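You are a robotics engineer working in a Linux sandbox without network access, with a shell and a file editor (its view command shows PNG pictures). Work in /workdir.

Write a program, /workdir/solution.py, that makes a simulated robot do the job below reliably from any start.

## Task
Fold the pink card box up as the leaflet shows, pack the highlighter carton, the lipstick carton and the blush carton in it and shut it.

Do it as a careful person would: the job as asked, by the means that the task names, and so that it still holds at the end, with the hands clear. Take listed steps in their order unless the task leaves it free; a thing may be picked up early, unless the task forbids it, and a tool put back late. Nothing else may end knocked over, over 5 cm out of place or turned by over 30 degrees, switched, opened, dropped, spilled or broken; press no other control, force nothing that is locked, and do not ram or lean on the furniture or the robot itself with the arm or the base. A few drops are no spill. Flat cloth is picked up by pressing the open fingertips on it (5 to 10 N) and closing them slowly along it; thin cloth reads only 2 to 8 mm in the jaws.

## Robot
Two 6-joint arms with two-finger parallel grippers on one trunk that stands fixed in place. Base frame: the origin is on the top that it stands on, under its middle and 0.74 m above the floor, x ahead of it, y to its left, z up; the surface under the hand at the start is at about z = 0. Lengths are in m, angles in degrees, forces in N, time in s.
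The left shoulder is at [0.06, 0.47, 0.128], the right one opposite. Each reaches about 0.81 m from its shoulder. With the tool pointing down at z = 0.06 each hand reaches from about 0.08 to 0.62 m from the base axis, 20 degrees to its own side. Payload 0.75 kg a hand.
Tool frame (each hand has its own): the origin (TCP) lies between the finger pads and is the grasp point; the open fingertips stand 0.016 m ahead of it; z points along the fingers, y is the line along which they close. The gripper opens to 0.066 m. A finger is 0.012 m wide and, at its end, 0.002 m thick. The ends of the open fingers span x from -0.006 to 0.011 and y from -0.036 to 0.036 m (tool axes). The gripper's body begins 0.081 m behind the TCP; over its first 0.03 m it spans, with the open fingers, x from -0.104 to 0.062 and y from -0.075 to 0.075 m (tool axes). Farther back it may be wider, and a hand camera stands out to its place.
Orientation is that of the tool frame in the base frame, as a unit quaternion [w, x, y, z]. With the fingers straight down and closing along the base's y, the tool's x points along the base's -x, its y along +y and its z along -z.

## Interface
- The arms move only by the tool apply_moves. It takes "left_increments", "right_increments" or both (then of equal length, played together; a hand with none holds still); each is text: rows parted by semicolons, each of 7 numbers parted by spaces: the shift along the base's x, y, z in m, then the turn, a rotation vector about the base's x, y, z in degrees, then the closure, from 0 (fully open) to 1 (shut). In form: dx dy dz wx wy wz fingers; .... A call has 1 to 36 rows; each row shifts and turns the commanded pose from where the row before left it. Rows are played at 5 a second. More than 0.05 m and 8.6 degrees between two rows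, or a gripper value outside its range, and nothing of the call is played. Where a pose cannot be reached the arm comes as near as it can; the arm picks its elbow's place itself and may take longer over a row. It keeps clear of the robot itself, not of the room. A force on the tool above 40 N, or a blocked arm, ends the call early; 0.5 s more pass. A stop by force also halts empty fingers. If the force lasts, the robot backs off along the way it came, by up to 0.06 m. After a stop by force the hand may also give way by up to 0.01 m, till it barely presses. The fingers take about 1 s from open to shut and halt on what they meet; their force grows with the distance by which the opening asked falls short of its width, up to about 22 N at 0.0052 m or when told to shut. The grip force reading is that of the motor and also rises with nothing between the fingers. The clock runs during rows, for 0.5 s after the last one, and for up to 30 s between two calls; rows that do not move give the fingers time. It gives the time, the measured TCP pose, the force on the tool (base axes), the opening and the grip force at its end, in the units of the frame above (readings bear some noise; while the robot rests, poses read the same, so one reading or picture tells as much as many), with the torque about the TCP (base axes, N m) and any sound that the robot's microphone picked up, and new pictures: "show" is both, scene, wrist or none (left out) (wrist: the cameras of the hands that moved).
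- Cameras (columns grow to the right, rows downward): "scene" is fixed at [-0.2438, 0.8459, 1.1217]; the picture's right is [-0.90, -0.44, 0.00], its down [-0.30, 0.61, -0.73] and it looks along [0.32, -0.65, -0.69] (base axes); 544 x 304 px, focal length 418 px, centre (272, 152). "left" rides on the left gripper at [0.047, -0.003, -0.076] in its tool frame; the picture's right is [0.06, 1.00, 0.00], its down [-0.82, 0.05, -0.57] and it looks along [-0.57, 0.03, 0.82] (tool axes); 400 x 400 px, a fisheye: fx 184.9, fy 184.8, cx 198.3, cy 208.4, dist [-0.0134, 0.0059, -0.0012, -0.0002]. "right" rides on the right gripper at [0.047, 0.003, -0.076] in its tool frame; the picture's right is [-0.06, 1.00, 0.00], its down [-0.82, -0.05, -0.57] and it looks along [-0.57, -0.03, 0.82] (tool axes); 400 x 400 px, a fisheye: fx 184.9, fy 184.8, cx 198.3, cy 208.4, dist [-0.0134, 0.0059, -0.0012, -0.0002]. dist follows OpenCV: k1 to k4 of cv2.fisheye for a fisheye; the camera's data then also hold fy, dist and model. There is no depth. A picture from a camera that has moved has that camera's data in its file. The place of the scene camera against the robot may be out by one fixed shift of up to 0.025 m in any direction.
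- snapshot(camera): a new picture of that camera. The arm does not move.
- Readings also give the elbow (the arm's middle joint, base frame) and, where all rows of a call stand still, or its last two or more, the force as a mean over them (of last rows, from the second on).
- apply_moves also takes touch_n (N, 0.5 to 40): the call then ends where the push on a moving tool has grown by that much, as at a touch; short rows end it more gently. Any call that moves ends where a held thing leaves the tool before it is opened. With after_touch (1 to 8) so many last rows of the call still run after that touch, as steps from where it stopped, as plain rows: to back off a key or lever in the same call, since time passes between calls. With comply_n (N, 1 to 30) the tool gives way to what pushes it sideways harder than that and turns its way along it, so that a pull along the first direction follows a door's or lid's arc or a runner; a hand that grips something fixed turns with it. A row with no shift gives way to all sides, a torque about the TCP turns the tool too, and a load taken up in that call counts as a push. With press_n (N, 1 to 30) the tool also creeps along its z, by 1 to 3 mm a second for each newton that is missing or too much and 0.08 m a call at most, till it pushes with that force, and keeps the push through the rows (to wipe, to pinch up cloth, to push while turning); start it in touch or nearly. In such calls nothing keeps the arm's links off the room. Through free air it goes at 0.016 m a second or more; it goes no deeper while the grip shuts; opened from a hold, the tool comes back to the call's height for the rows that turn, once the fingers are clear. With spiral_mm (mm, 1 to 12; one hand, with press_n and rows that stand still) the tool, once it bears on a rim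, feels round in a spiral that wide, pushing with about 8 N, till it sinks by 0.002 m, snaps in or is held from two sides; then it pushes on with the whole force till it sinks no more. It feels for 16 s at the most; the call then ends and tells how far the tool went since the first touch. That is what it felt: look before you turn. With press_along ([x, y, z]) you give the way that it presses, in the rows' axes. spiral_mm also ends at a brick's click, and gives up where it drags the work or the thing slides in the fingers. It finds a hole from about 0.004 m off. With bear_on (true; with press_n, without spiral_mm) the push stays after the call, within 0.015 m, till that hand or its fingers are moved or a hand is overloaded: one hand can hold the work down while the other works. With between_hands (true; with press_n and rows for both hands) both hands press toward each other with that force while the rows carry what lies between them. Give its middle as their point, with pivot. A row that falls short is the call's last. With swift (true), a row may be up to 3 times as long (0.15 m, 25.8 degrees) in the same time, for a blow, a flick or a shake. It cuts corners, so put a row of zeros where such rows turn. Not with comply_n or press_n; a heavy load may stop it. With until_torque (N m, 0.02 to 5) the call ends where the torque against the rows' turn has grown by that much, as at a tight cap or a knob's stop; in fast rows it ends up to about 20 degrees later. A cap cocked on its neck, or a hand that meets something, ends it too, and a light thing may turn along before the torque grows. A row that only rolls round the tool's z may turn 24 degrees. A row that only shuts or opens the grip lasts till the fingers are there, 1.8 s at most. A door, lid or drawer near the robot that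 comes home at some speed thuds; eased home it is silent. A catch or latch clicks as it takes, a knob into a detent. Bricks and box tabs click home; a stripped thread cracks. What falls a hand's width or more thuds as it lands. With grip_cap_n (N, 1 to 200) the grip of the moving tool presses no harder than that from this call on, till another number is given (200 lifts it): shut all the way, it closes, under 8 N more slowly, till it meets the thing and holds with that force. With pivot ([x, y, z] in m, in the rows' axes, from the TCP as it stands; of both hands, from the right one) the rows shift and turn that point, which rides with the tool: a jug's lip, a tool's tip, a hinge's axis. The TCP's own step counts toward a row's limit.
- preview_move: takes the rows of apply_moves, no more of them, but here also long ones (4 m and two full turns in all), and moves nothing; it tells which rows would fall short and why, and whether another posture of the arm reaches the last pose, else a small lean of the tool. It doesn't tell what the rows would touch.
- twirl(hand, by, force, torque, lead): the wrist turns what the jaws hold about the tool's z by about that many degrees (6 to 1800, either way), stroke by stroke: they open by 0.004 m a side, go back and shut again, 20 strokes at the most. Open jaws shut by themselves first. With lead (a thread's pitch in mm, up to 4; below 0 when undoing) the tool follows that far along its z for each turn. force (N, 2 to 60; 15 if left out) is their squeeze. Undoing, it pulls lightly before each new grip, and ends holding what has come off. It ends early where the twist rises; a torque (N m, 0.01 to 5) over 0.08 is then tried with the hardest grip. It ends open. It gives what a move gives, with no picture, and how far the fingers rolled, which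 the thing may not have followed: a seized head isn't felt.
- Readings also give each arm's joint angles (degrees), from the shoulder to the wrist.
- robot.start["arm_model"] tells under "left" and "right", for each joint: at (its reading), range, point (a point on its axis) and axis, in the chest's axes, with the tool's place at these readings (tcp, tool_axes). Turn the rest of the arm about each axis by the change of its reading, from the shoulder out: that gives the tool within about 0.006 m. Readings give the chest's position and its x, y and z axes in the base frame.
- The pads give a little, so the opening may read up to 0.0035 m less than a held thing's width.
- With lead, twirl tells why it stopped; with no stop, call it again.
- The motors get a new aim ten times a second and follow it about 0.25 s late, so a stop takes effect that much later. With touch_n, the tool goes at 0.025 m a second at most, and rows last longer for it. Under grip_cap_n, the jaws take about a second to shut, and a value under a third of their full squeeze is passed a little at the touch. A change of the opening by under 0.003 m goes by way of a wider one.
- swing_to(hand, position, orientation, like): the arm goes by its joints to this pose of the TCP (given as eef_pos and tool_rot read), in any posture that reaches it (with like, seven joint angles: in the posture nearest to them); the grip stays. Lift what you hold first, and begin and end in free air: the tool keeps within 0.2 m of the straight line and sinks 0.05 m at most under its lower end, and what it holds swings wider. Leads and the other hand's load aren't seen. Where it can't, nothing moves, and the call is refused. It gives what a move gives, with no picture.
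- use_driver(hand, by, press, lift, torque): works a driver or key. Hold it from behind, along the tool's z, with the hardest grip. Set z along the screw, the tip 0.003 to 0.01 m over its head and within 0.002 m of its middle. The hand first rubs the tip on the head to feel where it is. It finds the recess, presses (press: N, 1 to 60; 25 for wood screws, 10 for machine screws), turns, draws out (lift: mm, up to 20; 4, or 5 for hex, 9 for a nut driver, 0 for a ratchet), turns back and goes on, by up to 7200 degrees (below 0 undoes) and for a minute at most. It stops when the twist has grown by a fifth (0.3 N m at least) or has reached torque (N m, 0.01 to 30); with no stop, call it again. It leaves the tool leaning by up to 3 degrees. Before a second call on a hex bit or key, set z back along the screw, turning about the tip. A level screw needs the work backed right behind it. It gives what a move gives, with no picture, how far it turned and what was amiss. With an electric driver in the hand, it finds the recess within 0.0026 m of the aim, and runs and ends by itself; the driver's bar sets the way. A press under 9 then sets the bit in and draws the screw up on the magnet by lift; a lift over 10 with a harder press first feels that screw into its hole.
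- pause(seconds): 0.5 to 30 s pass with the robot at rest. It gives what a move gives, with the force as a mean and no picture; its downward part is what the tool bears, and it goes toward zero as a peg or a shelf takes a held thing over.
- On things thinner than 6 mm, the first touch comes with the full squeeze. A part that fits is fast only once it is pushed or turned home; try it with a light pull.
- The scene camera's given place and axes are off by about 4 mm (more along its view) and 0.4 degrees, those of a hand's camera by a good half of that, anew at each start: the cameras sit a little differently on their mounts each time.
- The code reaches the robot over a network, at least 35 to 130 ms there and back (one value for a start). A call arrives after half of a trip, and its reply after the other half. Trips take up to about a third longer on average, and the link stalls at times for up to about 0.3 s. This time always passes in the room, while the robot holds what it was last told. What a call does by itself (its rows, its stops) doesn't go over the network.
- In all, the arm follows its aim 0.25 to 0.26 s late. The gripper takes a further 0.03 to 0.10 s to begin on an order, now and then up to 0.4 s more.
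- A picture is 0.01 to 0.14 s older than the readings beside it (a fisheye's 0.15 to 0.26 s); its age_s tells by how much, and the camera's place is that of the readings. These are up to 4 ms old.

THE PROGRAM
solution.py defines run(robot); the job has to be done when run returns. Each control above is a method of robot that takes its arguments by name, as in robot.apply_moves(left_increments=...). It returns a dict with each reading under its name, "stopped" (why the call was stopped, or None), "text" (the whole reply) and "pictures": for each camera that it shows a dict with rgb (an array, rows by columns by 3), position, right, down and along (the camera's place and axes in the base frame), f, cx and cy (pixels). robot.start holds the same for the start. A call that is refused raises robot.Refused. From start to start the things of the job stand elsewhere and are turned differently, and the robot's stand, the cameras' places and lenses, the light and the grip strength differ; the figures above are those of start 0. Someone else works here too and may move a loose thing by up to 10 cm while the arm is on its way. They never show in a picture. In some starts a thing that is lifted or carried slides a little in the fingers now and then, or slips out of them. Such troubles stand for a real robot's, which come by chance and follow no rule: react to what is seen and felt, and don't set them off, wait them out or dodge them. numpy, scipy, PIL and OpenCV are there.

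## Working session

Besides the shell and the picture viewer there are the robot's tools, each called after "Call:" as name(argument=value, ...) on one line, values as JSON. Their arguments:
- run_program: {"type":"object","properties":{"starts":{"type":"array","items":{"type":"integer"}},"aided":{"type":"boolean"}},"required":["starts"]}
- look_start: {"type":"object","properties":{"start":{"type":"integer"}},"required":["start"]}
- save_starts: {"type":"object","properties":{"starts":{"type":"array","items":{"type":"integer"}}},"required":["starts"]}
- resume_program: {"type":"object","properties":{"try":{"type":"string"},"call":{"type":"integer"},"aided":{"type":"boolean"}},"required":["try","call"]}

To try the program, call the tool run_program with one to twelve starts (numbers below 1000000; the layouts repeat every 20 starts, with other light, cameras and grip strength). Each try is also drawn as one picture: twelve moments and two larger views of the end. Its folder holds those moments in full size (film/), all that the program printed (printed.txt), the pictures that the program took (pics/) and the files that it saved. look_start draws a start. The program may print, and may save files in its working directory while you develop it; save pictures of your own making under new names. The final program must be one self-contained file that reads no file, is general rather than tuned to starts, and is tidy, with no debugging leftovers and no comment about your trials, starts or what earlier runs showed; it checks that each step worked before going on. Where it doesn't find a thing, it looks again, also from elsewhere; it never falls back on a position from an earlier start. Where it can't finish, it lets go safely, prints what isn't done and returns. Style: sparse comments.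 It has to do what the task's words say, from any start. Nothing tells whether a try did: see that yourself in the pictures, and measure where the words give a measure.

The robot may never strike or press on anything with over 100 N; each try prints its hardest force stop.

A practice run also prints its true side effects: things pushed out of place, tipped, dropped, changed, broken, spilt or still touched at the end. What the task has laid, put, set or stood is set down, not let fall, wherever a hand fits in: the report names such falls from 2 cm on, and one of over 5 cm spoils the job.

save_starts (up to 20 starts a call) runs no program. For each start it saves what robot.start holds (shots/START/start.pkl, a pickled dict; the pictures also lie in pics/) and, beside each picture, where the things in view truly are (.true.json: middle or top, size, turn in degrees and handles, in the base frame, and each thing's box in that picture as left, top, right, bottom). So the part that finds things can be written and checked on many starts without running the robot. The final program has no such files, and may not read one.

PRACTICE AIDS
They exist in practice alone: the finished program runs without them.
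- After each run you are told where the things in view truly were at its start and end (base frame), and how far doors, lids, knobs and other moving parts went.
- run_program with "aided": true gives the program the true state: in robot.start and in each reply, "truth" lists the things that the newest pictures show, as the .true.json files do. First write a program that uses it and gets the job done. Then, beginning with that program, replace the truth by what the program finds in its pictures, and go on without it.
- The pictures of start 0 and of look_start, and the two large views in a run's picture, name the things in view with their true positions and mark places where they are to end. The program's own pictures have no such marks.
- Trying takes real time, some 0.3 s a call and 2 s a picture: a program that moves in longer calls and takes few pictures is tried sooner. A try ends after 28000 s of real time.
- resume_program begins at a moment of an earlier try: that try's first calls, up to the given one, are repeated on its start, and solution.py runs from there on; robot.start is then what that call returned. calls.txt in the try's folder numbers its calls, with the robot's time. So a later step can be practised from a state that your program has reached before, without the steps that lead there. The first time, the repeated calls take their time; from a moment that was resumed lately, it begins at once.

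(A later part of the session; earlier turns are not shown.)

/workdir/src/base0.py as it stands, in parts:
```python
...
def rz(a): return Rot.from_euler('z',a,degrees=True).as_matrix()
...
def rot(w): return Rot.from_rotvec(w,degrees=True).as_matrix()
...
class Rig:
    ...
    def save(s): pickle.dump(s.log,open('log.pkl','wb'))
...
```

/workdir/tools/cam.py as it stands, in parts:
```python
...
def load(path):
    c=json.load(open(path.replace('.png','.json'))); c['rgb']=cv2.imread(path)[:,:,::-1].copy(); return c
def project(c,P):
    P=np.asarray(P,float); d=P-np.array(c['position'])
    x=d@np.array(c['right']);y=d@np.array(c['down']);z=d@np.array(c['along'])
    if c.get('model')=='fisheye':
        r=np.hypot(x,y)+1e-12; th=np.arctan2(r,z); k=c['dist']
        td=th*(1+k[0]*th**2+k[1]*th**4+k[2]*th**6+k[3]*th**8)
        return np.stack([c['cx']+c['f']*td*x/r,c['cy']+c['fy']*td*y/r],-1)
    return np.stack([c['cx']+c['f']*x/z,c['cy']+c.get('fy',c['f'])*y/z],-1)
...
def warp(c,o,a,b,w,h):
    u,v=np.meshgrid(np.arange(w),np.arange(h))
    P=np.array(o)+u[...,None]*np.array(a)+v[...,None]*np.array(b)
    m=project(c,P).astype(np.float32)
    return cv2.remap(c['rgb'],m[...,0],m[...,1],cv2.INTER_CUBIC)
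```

Call:
run_program(starts=[17,2,10], aided=true)

```text
start 17: the program ran to its end; ended at 97 s after 34 calls; force stops 0; side effects: none; picture: runs/004_start17/film.png
truly, at the start (base frame, m): pink card box middle [0.198, -0.055, 0.001], turned -82.0 degrees; highlighter carton middle [0.041, -0.322, 0.017], turned -76.0 degrees; pink card box inside top [0.199, -0.055, 0.003], turned -82.0 degrees; lipstick carton middle [0.129, -0.31, 0.019], turned -87.0 degrees; blush carton middle [0.216, -0.297, 0.017], turned -90.0 degrees; white wash cloth middle [0.305, -0.492, 0.019], its own corners [[0.378, -0.444, 0.003], [0.371, -0.555, 0.003], [0.236, -0.451, 0.003], [0.378, -0.417, 0.013]], 36% lying open; narrow work board middle [0.129, -0.31, 0.004], turned -82.0 degrees; pink card box right back ear middle [0.305, -0.158, 0.001], turned to 0.0 degrees (shut 90.0, open 0.0); pink card box right side middle [0.214, -0.171, 0.001], turned to -0.0 degrees (shut 90.0, open 0.0); pink card box right lid wing middle [0.394, -0.135, 0.001], turned to 0.0 degrees (shut 90.0, open 0.0); pink card box right front ear middle [0.123, -0.184, 0.001], turned to -0.0 degrees (shut 90.0, open 0.0); pink card box left lid wing middle [0.363, 0.077, 0.001], turned to 0.0 degrees (shut 90.0, open 0.0)
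truly, at the end (base frame, m): pink card box middle [0.198, -0.055, 0.001], turned -82.0 degrees; highlighter carton middle [0.041, -0.322, 0.017], turned -76.0 degrees; pink card box inside top [0.199, -0.055, 0.003], turned -82.0 degrees; lipstick carton middle [0.129, -0.31, 0.019], turned -87.0 degrees; blush carton middle [0.216, -0.297, 0.017], turned -90.0 degrees; white wash cloth middle [0.305, -0.492, 0.019], its own corners [[0.378, -0.444, 0.003], [0.371, -0.555, 0.003], [0.236, -0.451, 0.003], [0.378, -0.417, 0.013]], 36% lying open; narrow work board middle [0.129, -0.31, 0.004], turned -82.0 degrees; pink card box right back ear middle [0.305, -0.158, 0.001], turned to 0.0 degrees (shut 90.0, open 0.0); pink card box right side middle [0.214, -0.171, 0.001], turned to -0.0 degrees (shut 90.0, open 0.0); pink card box right lid wing middle [0.394, -0.135, 0.001], turned to 0.0 degrees (shut 90.0, open 0.0); pink card box right front ear middle [0.123, -0.184, 0.001], turned to -0.0 degrees (shut 90.0, open 0.0); pink card box left back ear middle [0.272, 0.074, 0.001], turned to 0.0 degrees (shut 90.0, open 0.0); pink card box left lid wing middle [0.363, 0.077, 0.001], turned to 0.0 degrees (shut 90.0, open 0.0); pink card box back wall middle [0.289, -0.042, 0.001], turned to -0.0 degrees (shut 90.0, open 0.0); pink card box left side middle [0.181, 0.061, 0.001], turned to -0.0 degrees (shut 90.0, open 0.0); pink card box lid middle [0.375, -0.03, 0.001], turned to -0.0 degrees (shut 90.0, open 0.0)
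truly, parts that move: pink card box right back ear turns from 90 (shut) to 0 (open) degrees: 0 at the start, 0 to 0 on the way, 0 at the end; pink card box right side turns from 90 (shut) to 0 (open) degrees: -0 at the start, -0 to -0 on the way, -0 at the end; pink card box right lid wing turns from 90 (shut) to 0 (open) degrees: 0 at the start, 0 to 0 on the way, 0 at the end; pink card box right front ear turns from 90 (shut) to 0 (open) degrees: -0 at the start, -0 to -0 on the way, -0 at the end; pink card box left lid wing turns from 90 (shut) to 0 (open) degrees: 0 at the start, 0 to 0 on the way, 0 at the end; pink card box left back ear turns from 90 (shut) to 0 (open) degrees: 0 at the start, 0 to 0 on the way, 0 at the end; pink card box left side turns from 90 (shut) to 0 (open) degrees: -0 at the start, -0 to -0 on the way, -0 at the end; pink card box left front ear turns from 90 (shut) to 0 (open) degrees: -0 at the start, -0 to -0 on the way, -0 at the end
 -0.055, 0.001] yaw -82.0 tilt 0
#29 blank t=82.9 | r p[ 249.6 -111.4   92.6] e[-0.4 -1.4 -7.4] w[-0.8  0.6  0.1] F[4.69, 5.54, -0.41] o66.0  
     T box [0.198, -0.055, 0.001] yaw -82.0 tilt 0
#30 blank t=85.0 | r p[ 366.4 -132.7   76.3] e[-3.6 -2.7 -3.7] w[-0.   0.8  0. ] F[-4.73, -4.94, -0.5] o66.0  
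     T box [0.198, -0.055, 0.001] yaw -82.0 tilt 0
#31 blank t=87.8 | r p[ 130.9 -131.6   75.5] e[ 0.9 -1.6 -4.5] w[-0.9  0.6  0. ] F[1.5, 5.32, -0.52] o66.0  
     T box [0.198, -0.055, 0.001] yaw -82.0 tilt 0
#32 blank t=90.8 | r p[148.9 -86.1  66.8] e[-1.1 -6.1 -3.2] w[-1.1  0.7  0.3] F[-1.3, -5.01, 0.14] o66.0  
     T box [0.198, -0.055, 0.001] yaw -82.0 tilt 0
#33 blank t=94.3 | r p[ 248.9 -171.1  191.1] e[-1.1 -1.1 -8.9] w[-0.9  1.2  0.3] F[0.19, 0.37, -3.41] o66.0  
     T box [0.198, -0.055, 0.001] yaw -82.0 tilt 0
#34 shut t=97.3 | r p[ 300.9 -349.3  199.2] e[ 0.9  0.7 -0.8] w[0.1 0.1 0.3] F[4.53, 2.58, 1.6] o0.0  
     T box [0.198, -0.055, 0.001] yaw -82.0 tilt 0
..........

start 2: the program ran to its end; ended at 99 s after 34 calls; force stops 0; side effects: none; picture: runs/004_start2/film.png
truly, at the start (base frame, m): pink card box middle [0.192, -0.033, 0.001], turned -98.0 degrees; highlighter carton middle [0.066, -0.263, 0.017], turned -83.0 degrees; pink card box inside top [0.194, -0.034, 0.003], turned -98.0 degrees; lipstick carton middle [0.154, -0.261, 0.019], turned -94.0 degrees; blush carton middle [0.242, -0.259, 0.017], turned -97.0 degrees; white wash cloth middle [0.305, -0.442, 0.019], its own corners [[0.378, -0.394, 0.003], [0.371, -0.505, 0.003], [0.236, -0.401, 0.003], [0.378, -0.367, 0.013]], 36% lying open; lilac tray middle [0.44, -0.705, 0.018], turned -90.0 degrees; pink card box right lid wing middle [0.358, -0.165, 0.001], turned to 0.0 degrees (shut 90.0, open 0.0); narrow work board middle [0.154, -0.261, 0.004], turned -89.0 degrees; pink card box right back ear middle [0.266, -0.162, 0.001], turned to 0.0 degrees (shut 90.0, open 0.0); white tray middle [0.125, -0.662, 0.018], turned -90.0 degrees
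truly, at the end (base frame, m): pink card box middle [0.192, -0.033, 0.001], turned -98.0 degrees; highlighter carton middle [0.066, -0.263, 0.017], turned -83.0 degrees; pink card box inside top [0.194, -0.034, 0.003], turned -98.0 degrees; lipstick carton middle [0.154, -0.261, 0.019], turned -94.0 degrees; blush carton middle [0.242, -0.259, 0.017], turned -97.0 degrees; white wash cloth middle [0.305, -0.442, 0.019], its own corners [[0.378, -0.394, 0.003], [0.371, -0.505, 0.003], [0.236, -0.401, 0.003], [0.378, -0.367, 0.013]], 36% lying open; narrow work board middle [0.154, -0.261, 0.004], turned -89.0 degrees; pink card box right back ear middle [0.266, -0.162, 0.001], turned to 0.0 degrees (shut 90.0, open 0.0); pink card box right lid wing middle [0.358, -0.165, 0.001], turned to 0.0 degrees (shut 90.0, open 0.0); pink card box right side middle [0.176, -0.15, 0.001], turned to -0.0 degrees (shut 90.0, open 0.0); pink card box left back ear middle [0.299, 0.07, 0.001], turned to 0.0 degrees (shut 90.0, open 0.0); pink card box left side middle [0.209, 0.083, 0.001], turned to -0.0 degrees (shut 90.0, open 0.0); pink card box lid middle [0.37, -0.059, 0.001], turned to -0.0 degrees (shut 90.0, open 0.0); pink card box right front ear middle [0.085, -0.137, 0.001], turned to -0.0 degrees (shut 90.0, open 0.0); pink card box back wall middle [0.284, -0.046, 0.001], turned to -0.0 degrees (shut 90.0, open 0.0); pink card box left front ear middle [0.118, 0.096, 0.001], turned to -0.0 degrees (shut 90.0, open 0.0)
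truly, parts that move: pink card box right lid wing turns from 90 (shut) to 0 (open) degrees: 0 at the start, 0 to 0 on the way, 0 at the end; pink card box right back ear turns from 90 (shut) to 0 (open) degrees: 0 at the start, 0 to 0 on the way, 0 at the end; pink card box left back ear turns from 90 (shut) to 0 (open) degrees: 0 at the start, 0 to 0 on the way, 0 at the end; pink card box left side turns from 90 (shut) to 0 (open) degrees: -0 at the start, -0 to -0 on the way, -0 at the end; pink card box left lid wing turns from 90 (shut) to 0 (open) degrees: 0 at the start, 0 to 0 on the way, 0 at the end; pink card box left front ear turns from 90 (shut) to 0 (open) degrees: -0 at the start, -0 to -0 on the way, -0 at the end; pink card box back wall turns from 90 (shut) to 0 (open) degrees: -0 at the start, -0 to -0 on the way, -0 at the end; pink card box lid turns from 90 (shut) to 0 (open) degrees: -0 at the start, -0 to -0 on the way, -0 at the end
-0.033, 0.001] yaw -98.0 tilt 0
#29 blank t=84.5 | r p[ 249.9 -111.1   94.5] e[-0.1 -1.1 -5.5] w[-0.7  0.3 -0.1] F[4.91, 5.57, -0.68] o66.1  
     T box [0.192, -0.033, 0.001] yaw -98.0 tilt 0
#30 blank t=86.7 | r p[ 368.6 -132.3   80.1] e[-1.4 -2.3  0.1] w[ 0.1  0.5 -0.3] F[-4.54, -5.17, -0.73] o66.1  
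     T box [0.192, -0.033, 0.001] yaw -98.0 tilt 0
#31 blank t=89.5 | r p[ 131.1 -132.1   77.1] e[ 1.1 -2.1 -2.9] w[-0.8  0.5 -0.2] F[1.37, 6.4, -0.63] o66.1  
     T box [0.192, -0.033, 0.001] yaw -98.0 tilt 0
#32 blank t=92.5 | r p[148.5 -85.3  69.8] e[-1.5 -5.3 -0.2] w[-0.8  1.1  0.1] F[-1.33, -5.03, 0.28] o66.1  
     T box [0.192, -0.033, 0.001] yaw -98.0 tilt 0
#33 blank t=96.1 | r p[ 249.8 -170.9  190.9] e[-0.2 -0.9 -9.1] w[-0.7  0.6  0.2] F[0.5, 0.59, -3.23] o66.1  
     T box [0.192, -0.033, 0.001] yaw -98.0 tilt 0
#34 shut t=99.1 | r p[ 300.9 -346.8  198.3] e[ 0.9  3.2 -1.7] w[0.1 0.  0.3] F[4.5, 2.45, 1.37] o0.0  
     T box [0.192, -0.033, 0.001] yaw -98.0 tilt 0
..........

start 10: the program ran to its end; ended at 100 s after 34 calls; force stops 0; side effects: none; picture: runs/004_start10/film.png
truly, at the start (base frame, m): pink card box middle [0.186, -0.053, 0.001], turned -65.0 degrees; highlighter carton middle [0.291, -0.328, 0.017], turned 97.0 degrees; pink card box inside top [0.187, -0.052, 0.003], turned -65.0 degrees; lipstick carton middle [0.203, -0.33, 0.019], turned 86.0 degrees; blush carton middle [0.115, -0.332, 0.017], turned 83.0 degrees; white wash cloth middle [0.305, -0.492, 0.019], its own corners [[0.377, -0.445, 0.003], [0.37, -0.555, 0.003], [0.236, -0.451, 0.003], [0.378, -0.417, 0.013]], 36% lying open; narrow work board middle [0.203, -0.33, 0.004], turned 91.0 degrees; pink card box right side middle [0.236, -0.159, 0.001], turned to -0.0 degrees (shut 90.0, open 0.0); pink card box right back ear middle [0.319, -0.12, 0.001], turned to 0.0 degrees (shut 90.0, open 0.0); pink card box right front ear middle [0.153, -0.198, 0.001], turned to -0.0 degrees (shut 90.0, open 0.0); lilac tray middle [0.44, -0.755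, 0.018], turned -90.0 degrees; pink card box right lid wing middle [0.397, -0.071, 0.001], turned to 0.0 degrees (shut 90.0, open 0.0); pink card box left lid wing middle [0.305, 0.122, 0.001], turned to 0.0 degrees (shut 90.0, open 0.0)
truly, at the end (base frame, m): pink card box middle [0.186, -0.053, 0.001], turned -65.0 degrees; highlighter carton middle [0.291, -0.328, 0.017], turned 97.0 degrees; pink card box inside top [0.187, -0.052, 0.003], turned -65.0 degrees; lipstick carton middle [0.203, -0.33, 0.019], turned 86.0 degrees; blush carton middle [0.115, -0.332, 0.017], turned 83.0 degrees; narrow work board middle [0.203, -0.33, 0.004], turned 91.0 degrees; white wash cloth middle [0.305, -0.492, 0.019], its own corners [[0.377, -0.445, 0.003], [0.37, -0.555, 0.003], [0.236, -0.451, 0.003], [0.378, -0.417, 0.013]], 36% lying open; pink card box right side middle [0.236, -0.159, 0.001], turned to -0.0 degrees (shut 90.0, open 0.0); pink card box right front ear middle [0.153, -0.198, 0.001], turned to -0.0 degrees (shut 90.0, open 0.0); pink card box right back ear middle [0.319, -0.12, 0.001], turned to 0.0 degrees (shut 90.0, open 0.0); pink card box left lid wing middle [0.305, 0.122, 0.001], turned to 0.0 degrees (shut 90.0, open 0.0); pink card box left back ear middle [0.218, 0.093, 0.001], turned to 0.0 degrees (shut 90.0, open 0.0); pink card box right lid wing middle [0.397, -0.071, 0.001], turned to 0.0 degrees (shut 90.0, open 0.0); pink card box lid flap middle [0.423, 0.06, 0.001], turned to 0.0 degrees (shut 90.0, open 0.0); pink card box front wall middle [0.103, -0.092, 0.001], turned to -0.0 degrees (shut 90.0, open 0.0); pink card box lid middle [0.348, 0.024, 0.001], turned to -0.0 degrees (shut 90.0, open 0.0)
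truly, parts that move: pink card box right side turns from 90 (shut) to 0 (open) degrees: -0 at the start, -0 to -0 on the way, -0 at the end; pink card box right back ear turns from 90 (shut) to 0 (open) degrees: 0 at the start, 0 to 0 on the way, 0 at the end; pink card box right front ear turns from 90 (shut) to 0 (open) degrees: -0 at the start, -0 to -0 on the way, -0 at the end; pink card box right lid wing turns from 90 (shut) to 0 (open) degrees: 0 at the start, 0 to 0 on the way, 0 at the end; pink card box left lid wing turns from 90 (shut) to 0 (open) degrees: 0 at the start, 0 to 0 on the way, 0 at the end; pink card box left back ear turns from 90 (shut) to 0 (open) degrees: 0 at the start, 0 to 0 on the way, 0 at the end; pink card box lid flap turns from 90 (shut) to 0 (open) degrees: 0 at the start, 0 to 0 on the way, 0 at the end; pink card box lid turns from 90 (shut) to 0 (open) degrees: -0 at the start, -0 to -0 on the way, -0 at the end
3, 0.001] yaw -65.0 tilt 0
#29 blank t=85.6 | r p[ 250.5 -111.7   93.8] e[ 0.5 -1.7 -6.2] w[-0.7  0.5 -0.1] F[5.07, 5.65, -0.55] o65.9  
     T box [0.186, -0.053, 0.001] yaw -65.0 tilt 0
#30 blank t=87.8 | r p[ 366.6 -133.3   79.2] e[-3.4 -3.3 -0.8] w[ 0.1  0.5 -0.4] F[-4.61, -5.22, -0.63] o65.9  
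     T box [0.186, -0.053, 0.001] yaw -65.0 tilt 0
#31 blank t=90.7 | r p[ 130.  -133.5   77.6] e[ 0.  -3.5 -2.4] w[-0.6  0.4 -0.2] F[1.4, 6.53, -0.35] o65.9  
     T box [0.186, -0.053, 0.001] yaw -65.0 tilt 0
#32 blank t=93.7 | r p[149.  -86.1  69. ] e[-1.  -6.1 -1. ] w[-1.   1.2 -0.1] F[-1.22, -4.69, 0.37] o65.9  
     T box [0.186, -0.053, 0.001] yaw -65.0 tilt 0
#33 blank t=97.3 | r p[ 249.7 -171.2  193. ] e[-0.3 -1.2 -7. ] w[-0.8  1.   0.2] F[-0.09, -0.02, -3.26] o65.9  
     T box [0.186, -0.053, 0.001] yaw -65.0 tilt 0
#34 shut t=100.4 | r p[ 301.4 -349.6  200.6] e[1.4 0.4 0.6] w[ 0.5  0.  -0.1] F[4.74, 2.61, 1.39] o0.0  
     T box [0.186, -0.053, 0.001] yaw -65.0 tilt 0
..........
```

```bash
cd /workdir; sed -i "s/print('.'\*10+'\\\\n'\*1500)/print('.'+' '*2000+'.')/" src/base0.py; tail -2 src/base0.py; cat > tools/flatfit.py <<'EOF'
import sys; sys.path.insert(0,'/workdir/tools'); sys.path.insert(0,'/workdir/src')
from cam import *
from base0 import *
from scipy.ndimage import map_coordinates, gaussian_filter
from scipy.optimize import least_squares
HALF=np.array([(-174,88),(-119,89),(-119,134),(-102,142.7),(-62.8,143),(62.8,143),(100,142.7),(117,134),(118,89),(121.5,89),(130,105),(145,120),(170,131),(213,131),(232,89),(240.7,84),(284.7,73)])
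def outline(H): return np.vstack([H,H[::-1]*[1,-1]])
def samples(H,step=5):
    O=outline(H); I=[];T=[]
    for i in range(len(O)):
        l=np.linalg.norm(O[(i+1)%len(O)]-O[i]); n=int(l/step)
        for k in range(n): I.append(i);T.append((k+.5)/n)
    return np.array(I),np.array(T)
def pts(H,I,T,z=2.0):
    O=outline(H); a=O[I];b=O[(I+1)%len(O)]; d=(b-a)/np.linalg.norm(b-a,axis=1)[:,None]
    return np.c_[a+(b-a)*T[:,None],np.full(len(I),z)]/1000,np.c_[d,0*T],np.c_[-d[:,1],d[:,0],0*T]
def feats(rgb):
    f=gaussian_filter(rgb.astype(float),(0.6,0.6,0))+4
    return np.log(f[...,0]*f[...,2]/f[...,1]**2),f.mean(2)
def moved(c,x):
    R=rot(x[3:]); d=dict(c); d['position']=c['position']+x[:3]/1000
    for k in('right','down','along'): d[k]=R@c[k]
    return d
def measure(c,F,P,D,N,rng):
    uv=project(c,P); t=project(c,P+D*1e-4)-uv; t/=np.linalg.norm(t,axis=1)[:,None]; n=np.c_[-t[:,1],t[:,0]]
    n*=np.sign(((project(c,P+N*1e-4)-uv)*n).sum(1))[:,None]
    s=np.arange(-rng-4,rng+4.1,0.5); S=uv[:,None]+n[:,None]*s[None,:,None]
    p=map_coordinates(F[0],[S[...,1],S[...,0]],order=1); l=map_coordinates(F[1],[S[...,1],S[...,0]],order=1)
    thr=F[2]; cross=(p[:,8:-9]>thr)&(p[:,9:-8]<=thr)&(p[:,2:-15]>thr+0.15)&(p[:,15:-2]<thr-0.2)&(l[:,2:-15]>60)&(l[:,15:-2]>60)
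    d=np.where(cross,np.abs(s[8:-9]),1e3); j=d.argmin(1)+8; ok=d.min(1)<1e3; i=np.arange(len(P))
    hi=p[i,j-6];lo=p[i,j+7]; W=np.clip((p[i[:,None],j[:,None]+np.arange(-5,7)]-lo[:,None])/(hi-lo+1e-9)[:,None],0,1)
    off=s[j-5]-0.25+W.sum(1)*0.5
    return ok,uv+n*off[:,None],n
def fitcam(c,q,H):
    I,T=samples(H); P,D,N=pts(H,I,T); B=rz(q[2]); o=np.r_[q[:2]/1000,0]; P=P@B.T+o;D=D@B.T;N=N@B.T
    F=feats(c['rgb']); v=F[0][F[1]>70]; pk=np.percentile(v,92); F=F+(pk-0.36,)
    m=((F[0]>F[2])&(F[1]>60)).astype(float)-((F[0]<F[2]-0.15)&(F[1]>60))
    best=None; ms=gaussian_filter(m,2)
    for w in np.array(np.meshgrid(*[np.arange(-7.5,8,1.5)]*3)).reshape(3,-1).T:
        cc=moved(c,np.r_[0,0,0,w]); a=project(cc,P-N*0.008);b=project(cc,P+N*0.008)
        sc=np.clip(map_coordinates(ms,a.T[::-1],order=0),0,1)@np.clip(-map_coordinates(ms,b.T[::-1],order=0),0,1)
        if best is None or sc>best[0]: best=(sc,w)
    x=np.r_[0,0,0,best[1]]
    for rng in (16,12,8,5,3,3):
        ok,m,n=measure(moved(c,x),F,P,D,N,rng)
        s=least_squares(lambda x:np.r_[((project(moved(c,x),P[ok])-m[ok])*n[ok]).sum(1),x[:3]/40*rng/3,x[3:]/20],x,loss='cauchy',f_scale=rng/5); x=s.x
    return x,ok,m,n,s
if __name__=='__main__':
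    Q=np.load('v/truepose.npy'); V=[]
    for st in (17,2,10):
        for r in pickle.load(open(f'runs/004_start{st}/log.pkl','rb')):
            if r['tag']=='blank':
                h,c=list(r['pictures'].items())[0]; x,ok,m,n,s=fitcam(c,Q[st],HALF)
                V.append(dict(st=st,h=h,c=c,x=x,r=r,nok=ok.sum(),res=np.median(np.abs(s.fun)),sd=np.sqrt(np.diag(np.linalg.inv(s.jac.T@s.jac)))))
    pickle.dump(V,open('v/V.pkl','wb'))
    k=3300; acc=0;W=0
    for v in V:
        if v['nok']<40 or v['res']>0.8: continue
        q=Q[v['st']];B=rz(q[2]);o=np.r_[q[:2]/1000,0.002];c=moved(v['c'],v['x'])
        u,vv=np.meshgrid(np.arange(int(0.49*k)),np.arange(int(0.3*k))); P=np.stack([u/k-0.19,0.15-vv/k,0*u],-1)@B.T+o
        im=warp(c,P[0,0],B[:,0]/k,-B[:,1]/k,u.shape[1],u.shape[0]).astype(np.float32)
        mk=cv2.erode((gaussian_filter(c['rgb'].mean(2),1.5)>62).astype(np.uint8),np.ones((7,7))); mk=warp(dict(c,rgb=mk.astype(np.float32)),P[0,0],B[:,0]/k,-B[:,1]/k,u.shape[1],u.shape[0])>0.9
        w=mk*(c['position'][2]/np.linalg.norm(P-c['position'],axis=2)**3)**3; acc=acc+im*w[...,None];W=W+w
    m=np.clip(acc/(W[...,None]+1e-9)*1.25,0,255).astype(np.uint8)[:,:,::-1].copy(); np.save('v/mosaic.npy',m)
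    for x in range(-180,300,10):
        for y in range(-140,150,10): cv2.circle(m,(round((x+190)*k/1000),round((150-y)*k/1000)),2 if x%50==0 and y%50==0 else 1 if (x%50==0 or y%50==0) else 0,(255,0,0),-1)
    cv2.polylines(m,[np.round(((HALF*[1,-1])+[190,150])*k/1000).astype(np.int32)],False,(0,255,0))
    cv2.imwrite('v/a.png',m)
    print([(v['nok'],round(v['res'],1)) for v in V][:30])
EOF
time python3 tools/flatfit.py | sed 's/np.[a-z]*64//g'
```

```text
    try: main(rig)
    finally: rig.save(); print('.'+' '*2000+'.')Traceback (most recent call last):
  File "/workdir/tools/flatfit.py", line 64, in <module>
    m=np.clip(acc/(W[...,None]+1e-9)*1.25,0,255).astype(np.uint8)[:,:,::-1].copy(); np.save('v/mosaic.npy',m)
                   ~^^^^^^^^^^
TypeError: 'int' object is not subscriptable

real	0m17.043s
user	0m16.556s
sys	0m0.473s
```

View /workdir/v/a.png

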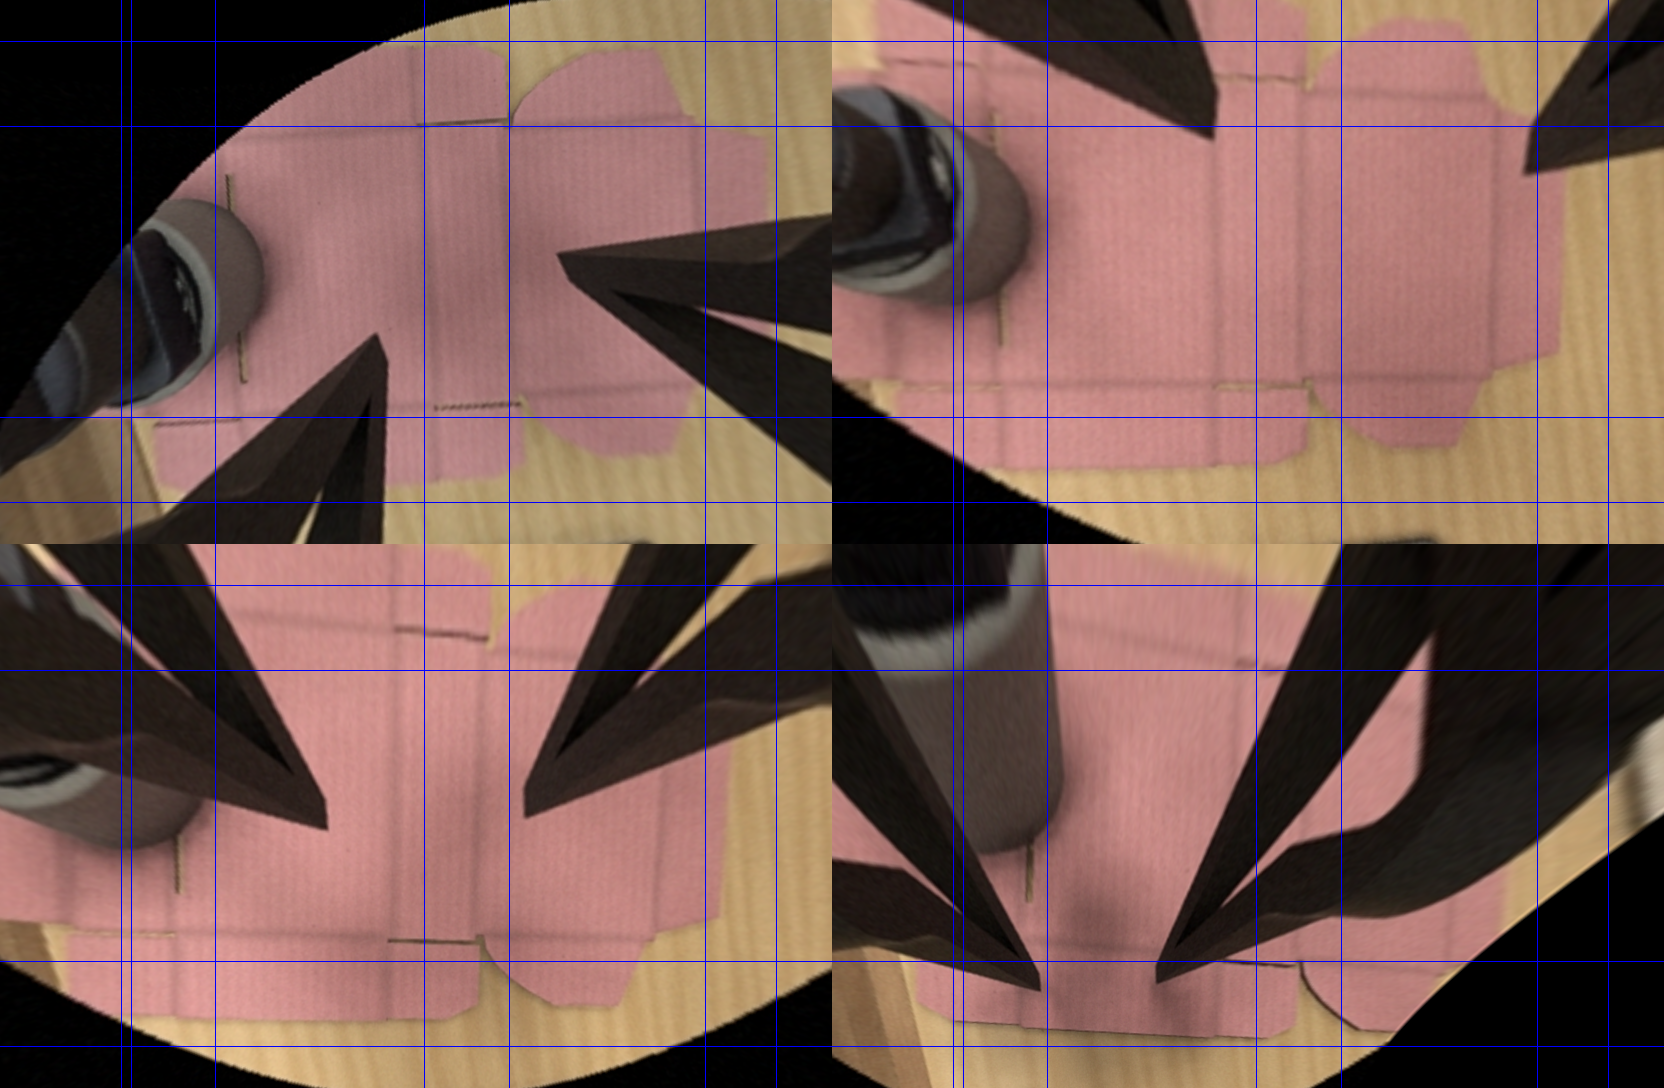

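```bash
cd /workdir; python3 -c "
import sys; sys.path.insert(0,'tools')
from flatfit import *
V=pickle.load(open('v/V.pkl','rb'))
print([(int(v['nok']),round(float(v['res']),1)) for v in V][:20]); print(np.load('v/truepose.npy')[[17,2,10]])
for v in V[::15]:
    F=feats(v['c']['rgb']); print(np.percentile(F[0][F[1]>70],[5,20,40,60,80,92]),np.percentile(F[1],[30,50,70,90]),v['x'])
"
```

```text
[(0, 0.0), (0, 0.0), (0, 0.0), (0, 0.0), (0, 0.0), (0, 0.0), (0, 0.0), (0, 0.0), (0, 0.0), (1, 0.0), (0, 0.0), (0, 0.0), (0, 0.0), (0, 0.0), (0, 0.0), (0, 0.0), (0, 0.0), (0, 0.0), (0, 0.0), (0, 0.0)]
[[197.6372 -55.25     8.221 ]
 [192.2748 -33.518   -8.0818]
 [186.046  -53.0715  25.4011]]
[-0.1227 -0.1048 -0.0845 -0.0005  0.3645  0.3972] [ 24.1689 108.8212 123.7474 136.6619] [ 0.  0.  0.  0.  0. -0.]
[-0.1155 -0.1015 -0.069   0.0183  0.381   0.3955] [ 23.6076  80.7738 119.6196 133.2604] [0. 0. 0. 0. 0. 0.]
[-0.0839 -0.0733 -0.0616  0.0208  0.404   0.4224] [ 25.304  105.4854 124.57   140.1401] [ 0.  0.  0. -0.  0. -0.]
[-0.0865 -0.0745 -0.0179  0.0357  0.4014  0.415 ] [ 23.703   85.6958 125.6946 138.0663] [ 0.  0.  0.  0.  0. -0.]
[-0.1238 -0.1102 -0.0976 -0.0243  0.3194  0.3417] [ 31.4279 138.2723 159.8019 176.5753] [ 0.  0.  0. -0.  0. -0.]
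[-0.1188 -0.1035 -0.0613 -0.0029  0.3313  0.3417] [ 29.1408 112.922  153.4514 167.0781] [0. 0. 0. 0. 0. 0.]
```

```bash
cd /workdir; sed -i 's/pk-0.36/pk-0.25/; s/thr+0.15/thr+0.1/; s/thr-0.2)/thr-0.1)/; s/F\[2\]-0.15/F[2]-0.08/' tools/flatfit.py; python3 tools/flatfit.py | sed 's/np.[a-z]*64//g' || rm v/a.png
```

```text
[((183), (0.3)), ((199), (0.4)), ((147), (0.3)), ((156), (0.4)), ((164), (0.3)), ((154), (0.3)), ((130), (0.4)), ((177), (0.4)), ((150), (0.3)), ((179), (0.4)), ((196), (0.4)), ((129), (0.3)), ((172), (0.3)), ((94), (0.2)), ((180), (0.3)), ((187), (0.3)), ((176), (0.3)), ((159), (0.3)), ((199), (0.4)), ((186), (0.4)), ((135), (0.2)), ((115), (0.3)), ((156), (0.3)), ((127), (0.3)), ((146), (0.5)), ((188), (0.2)), ((125), (0.3)), ((159), (0.3)), ((90), (0.3)), ((184), (0.3))]
```

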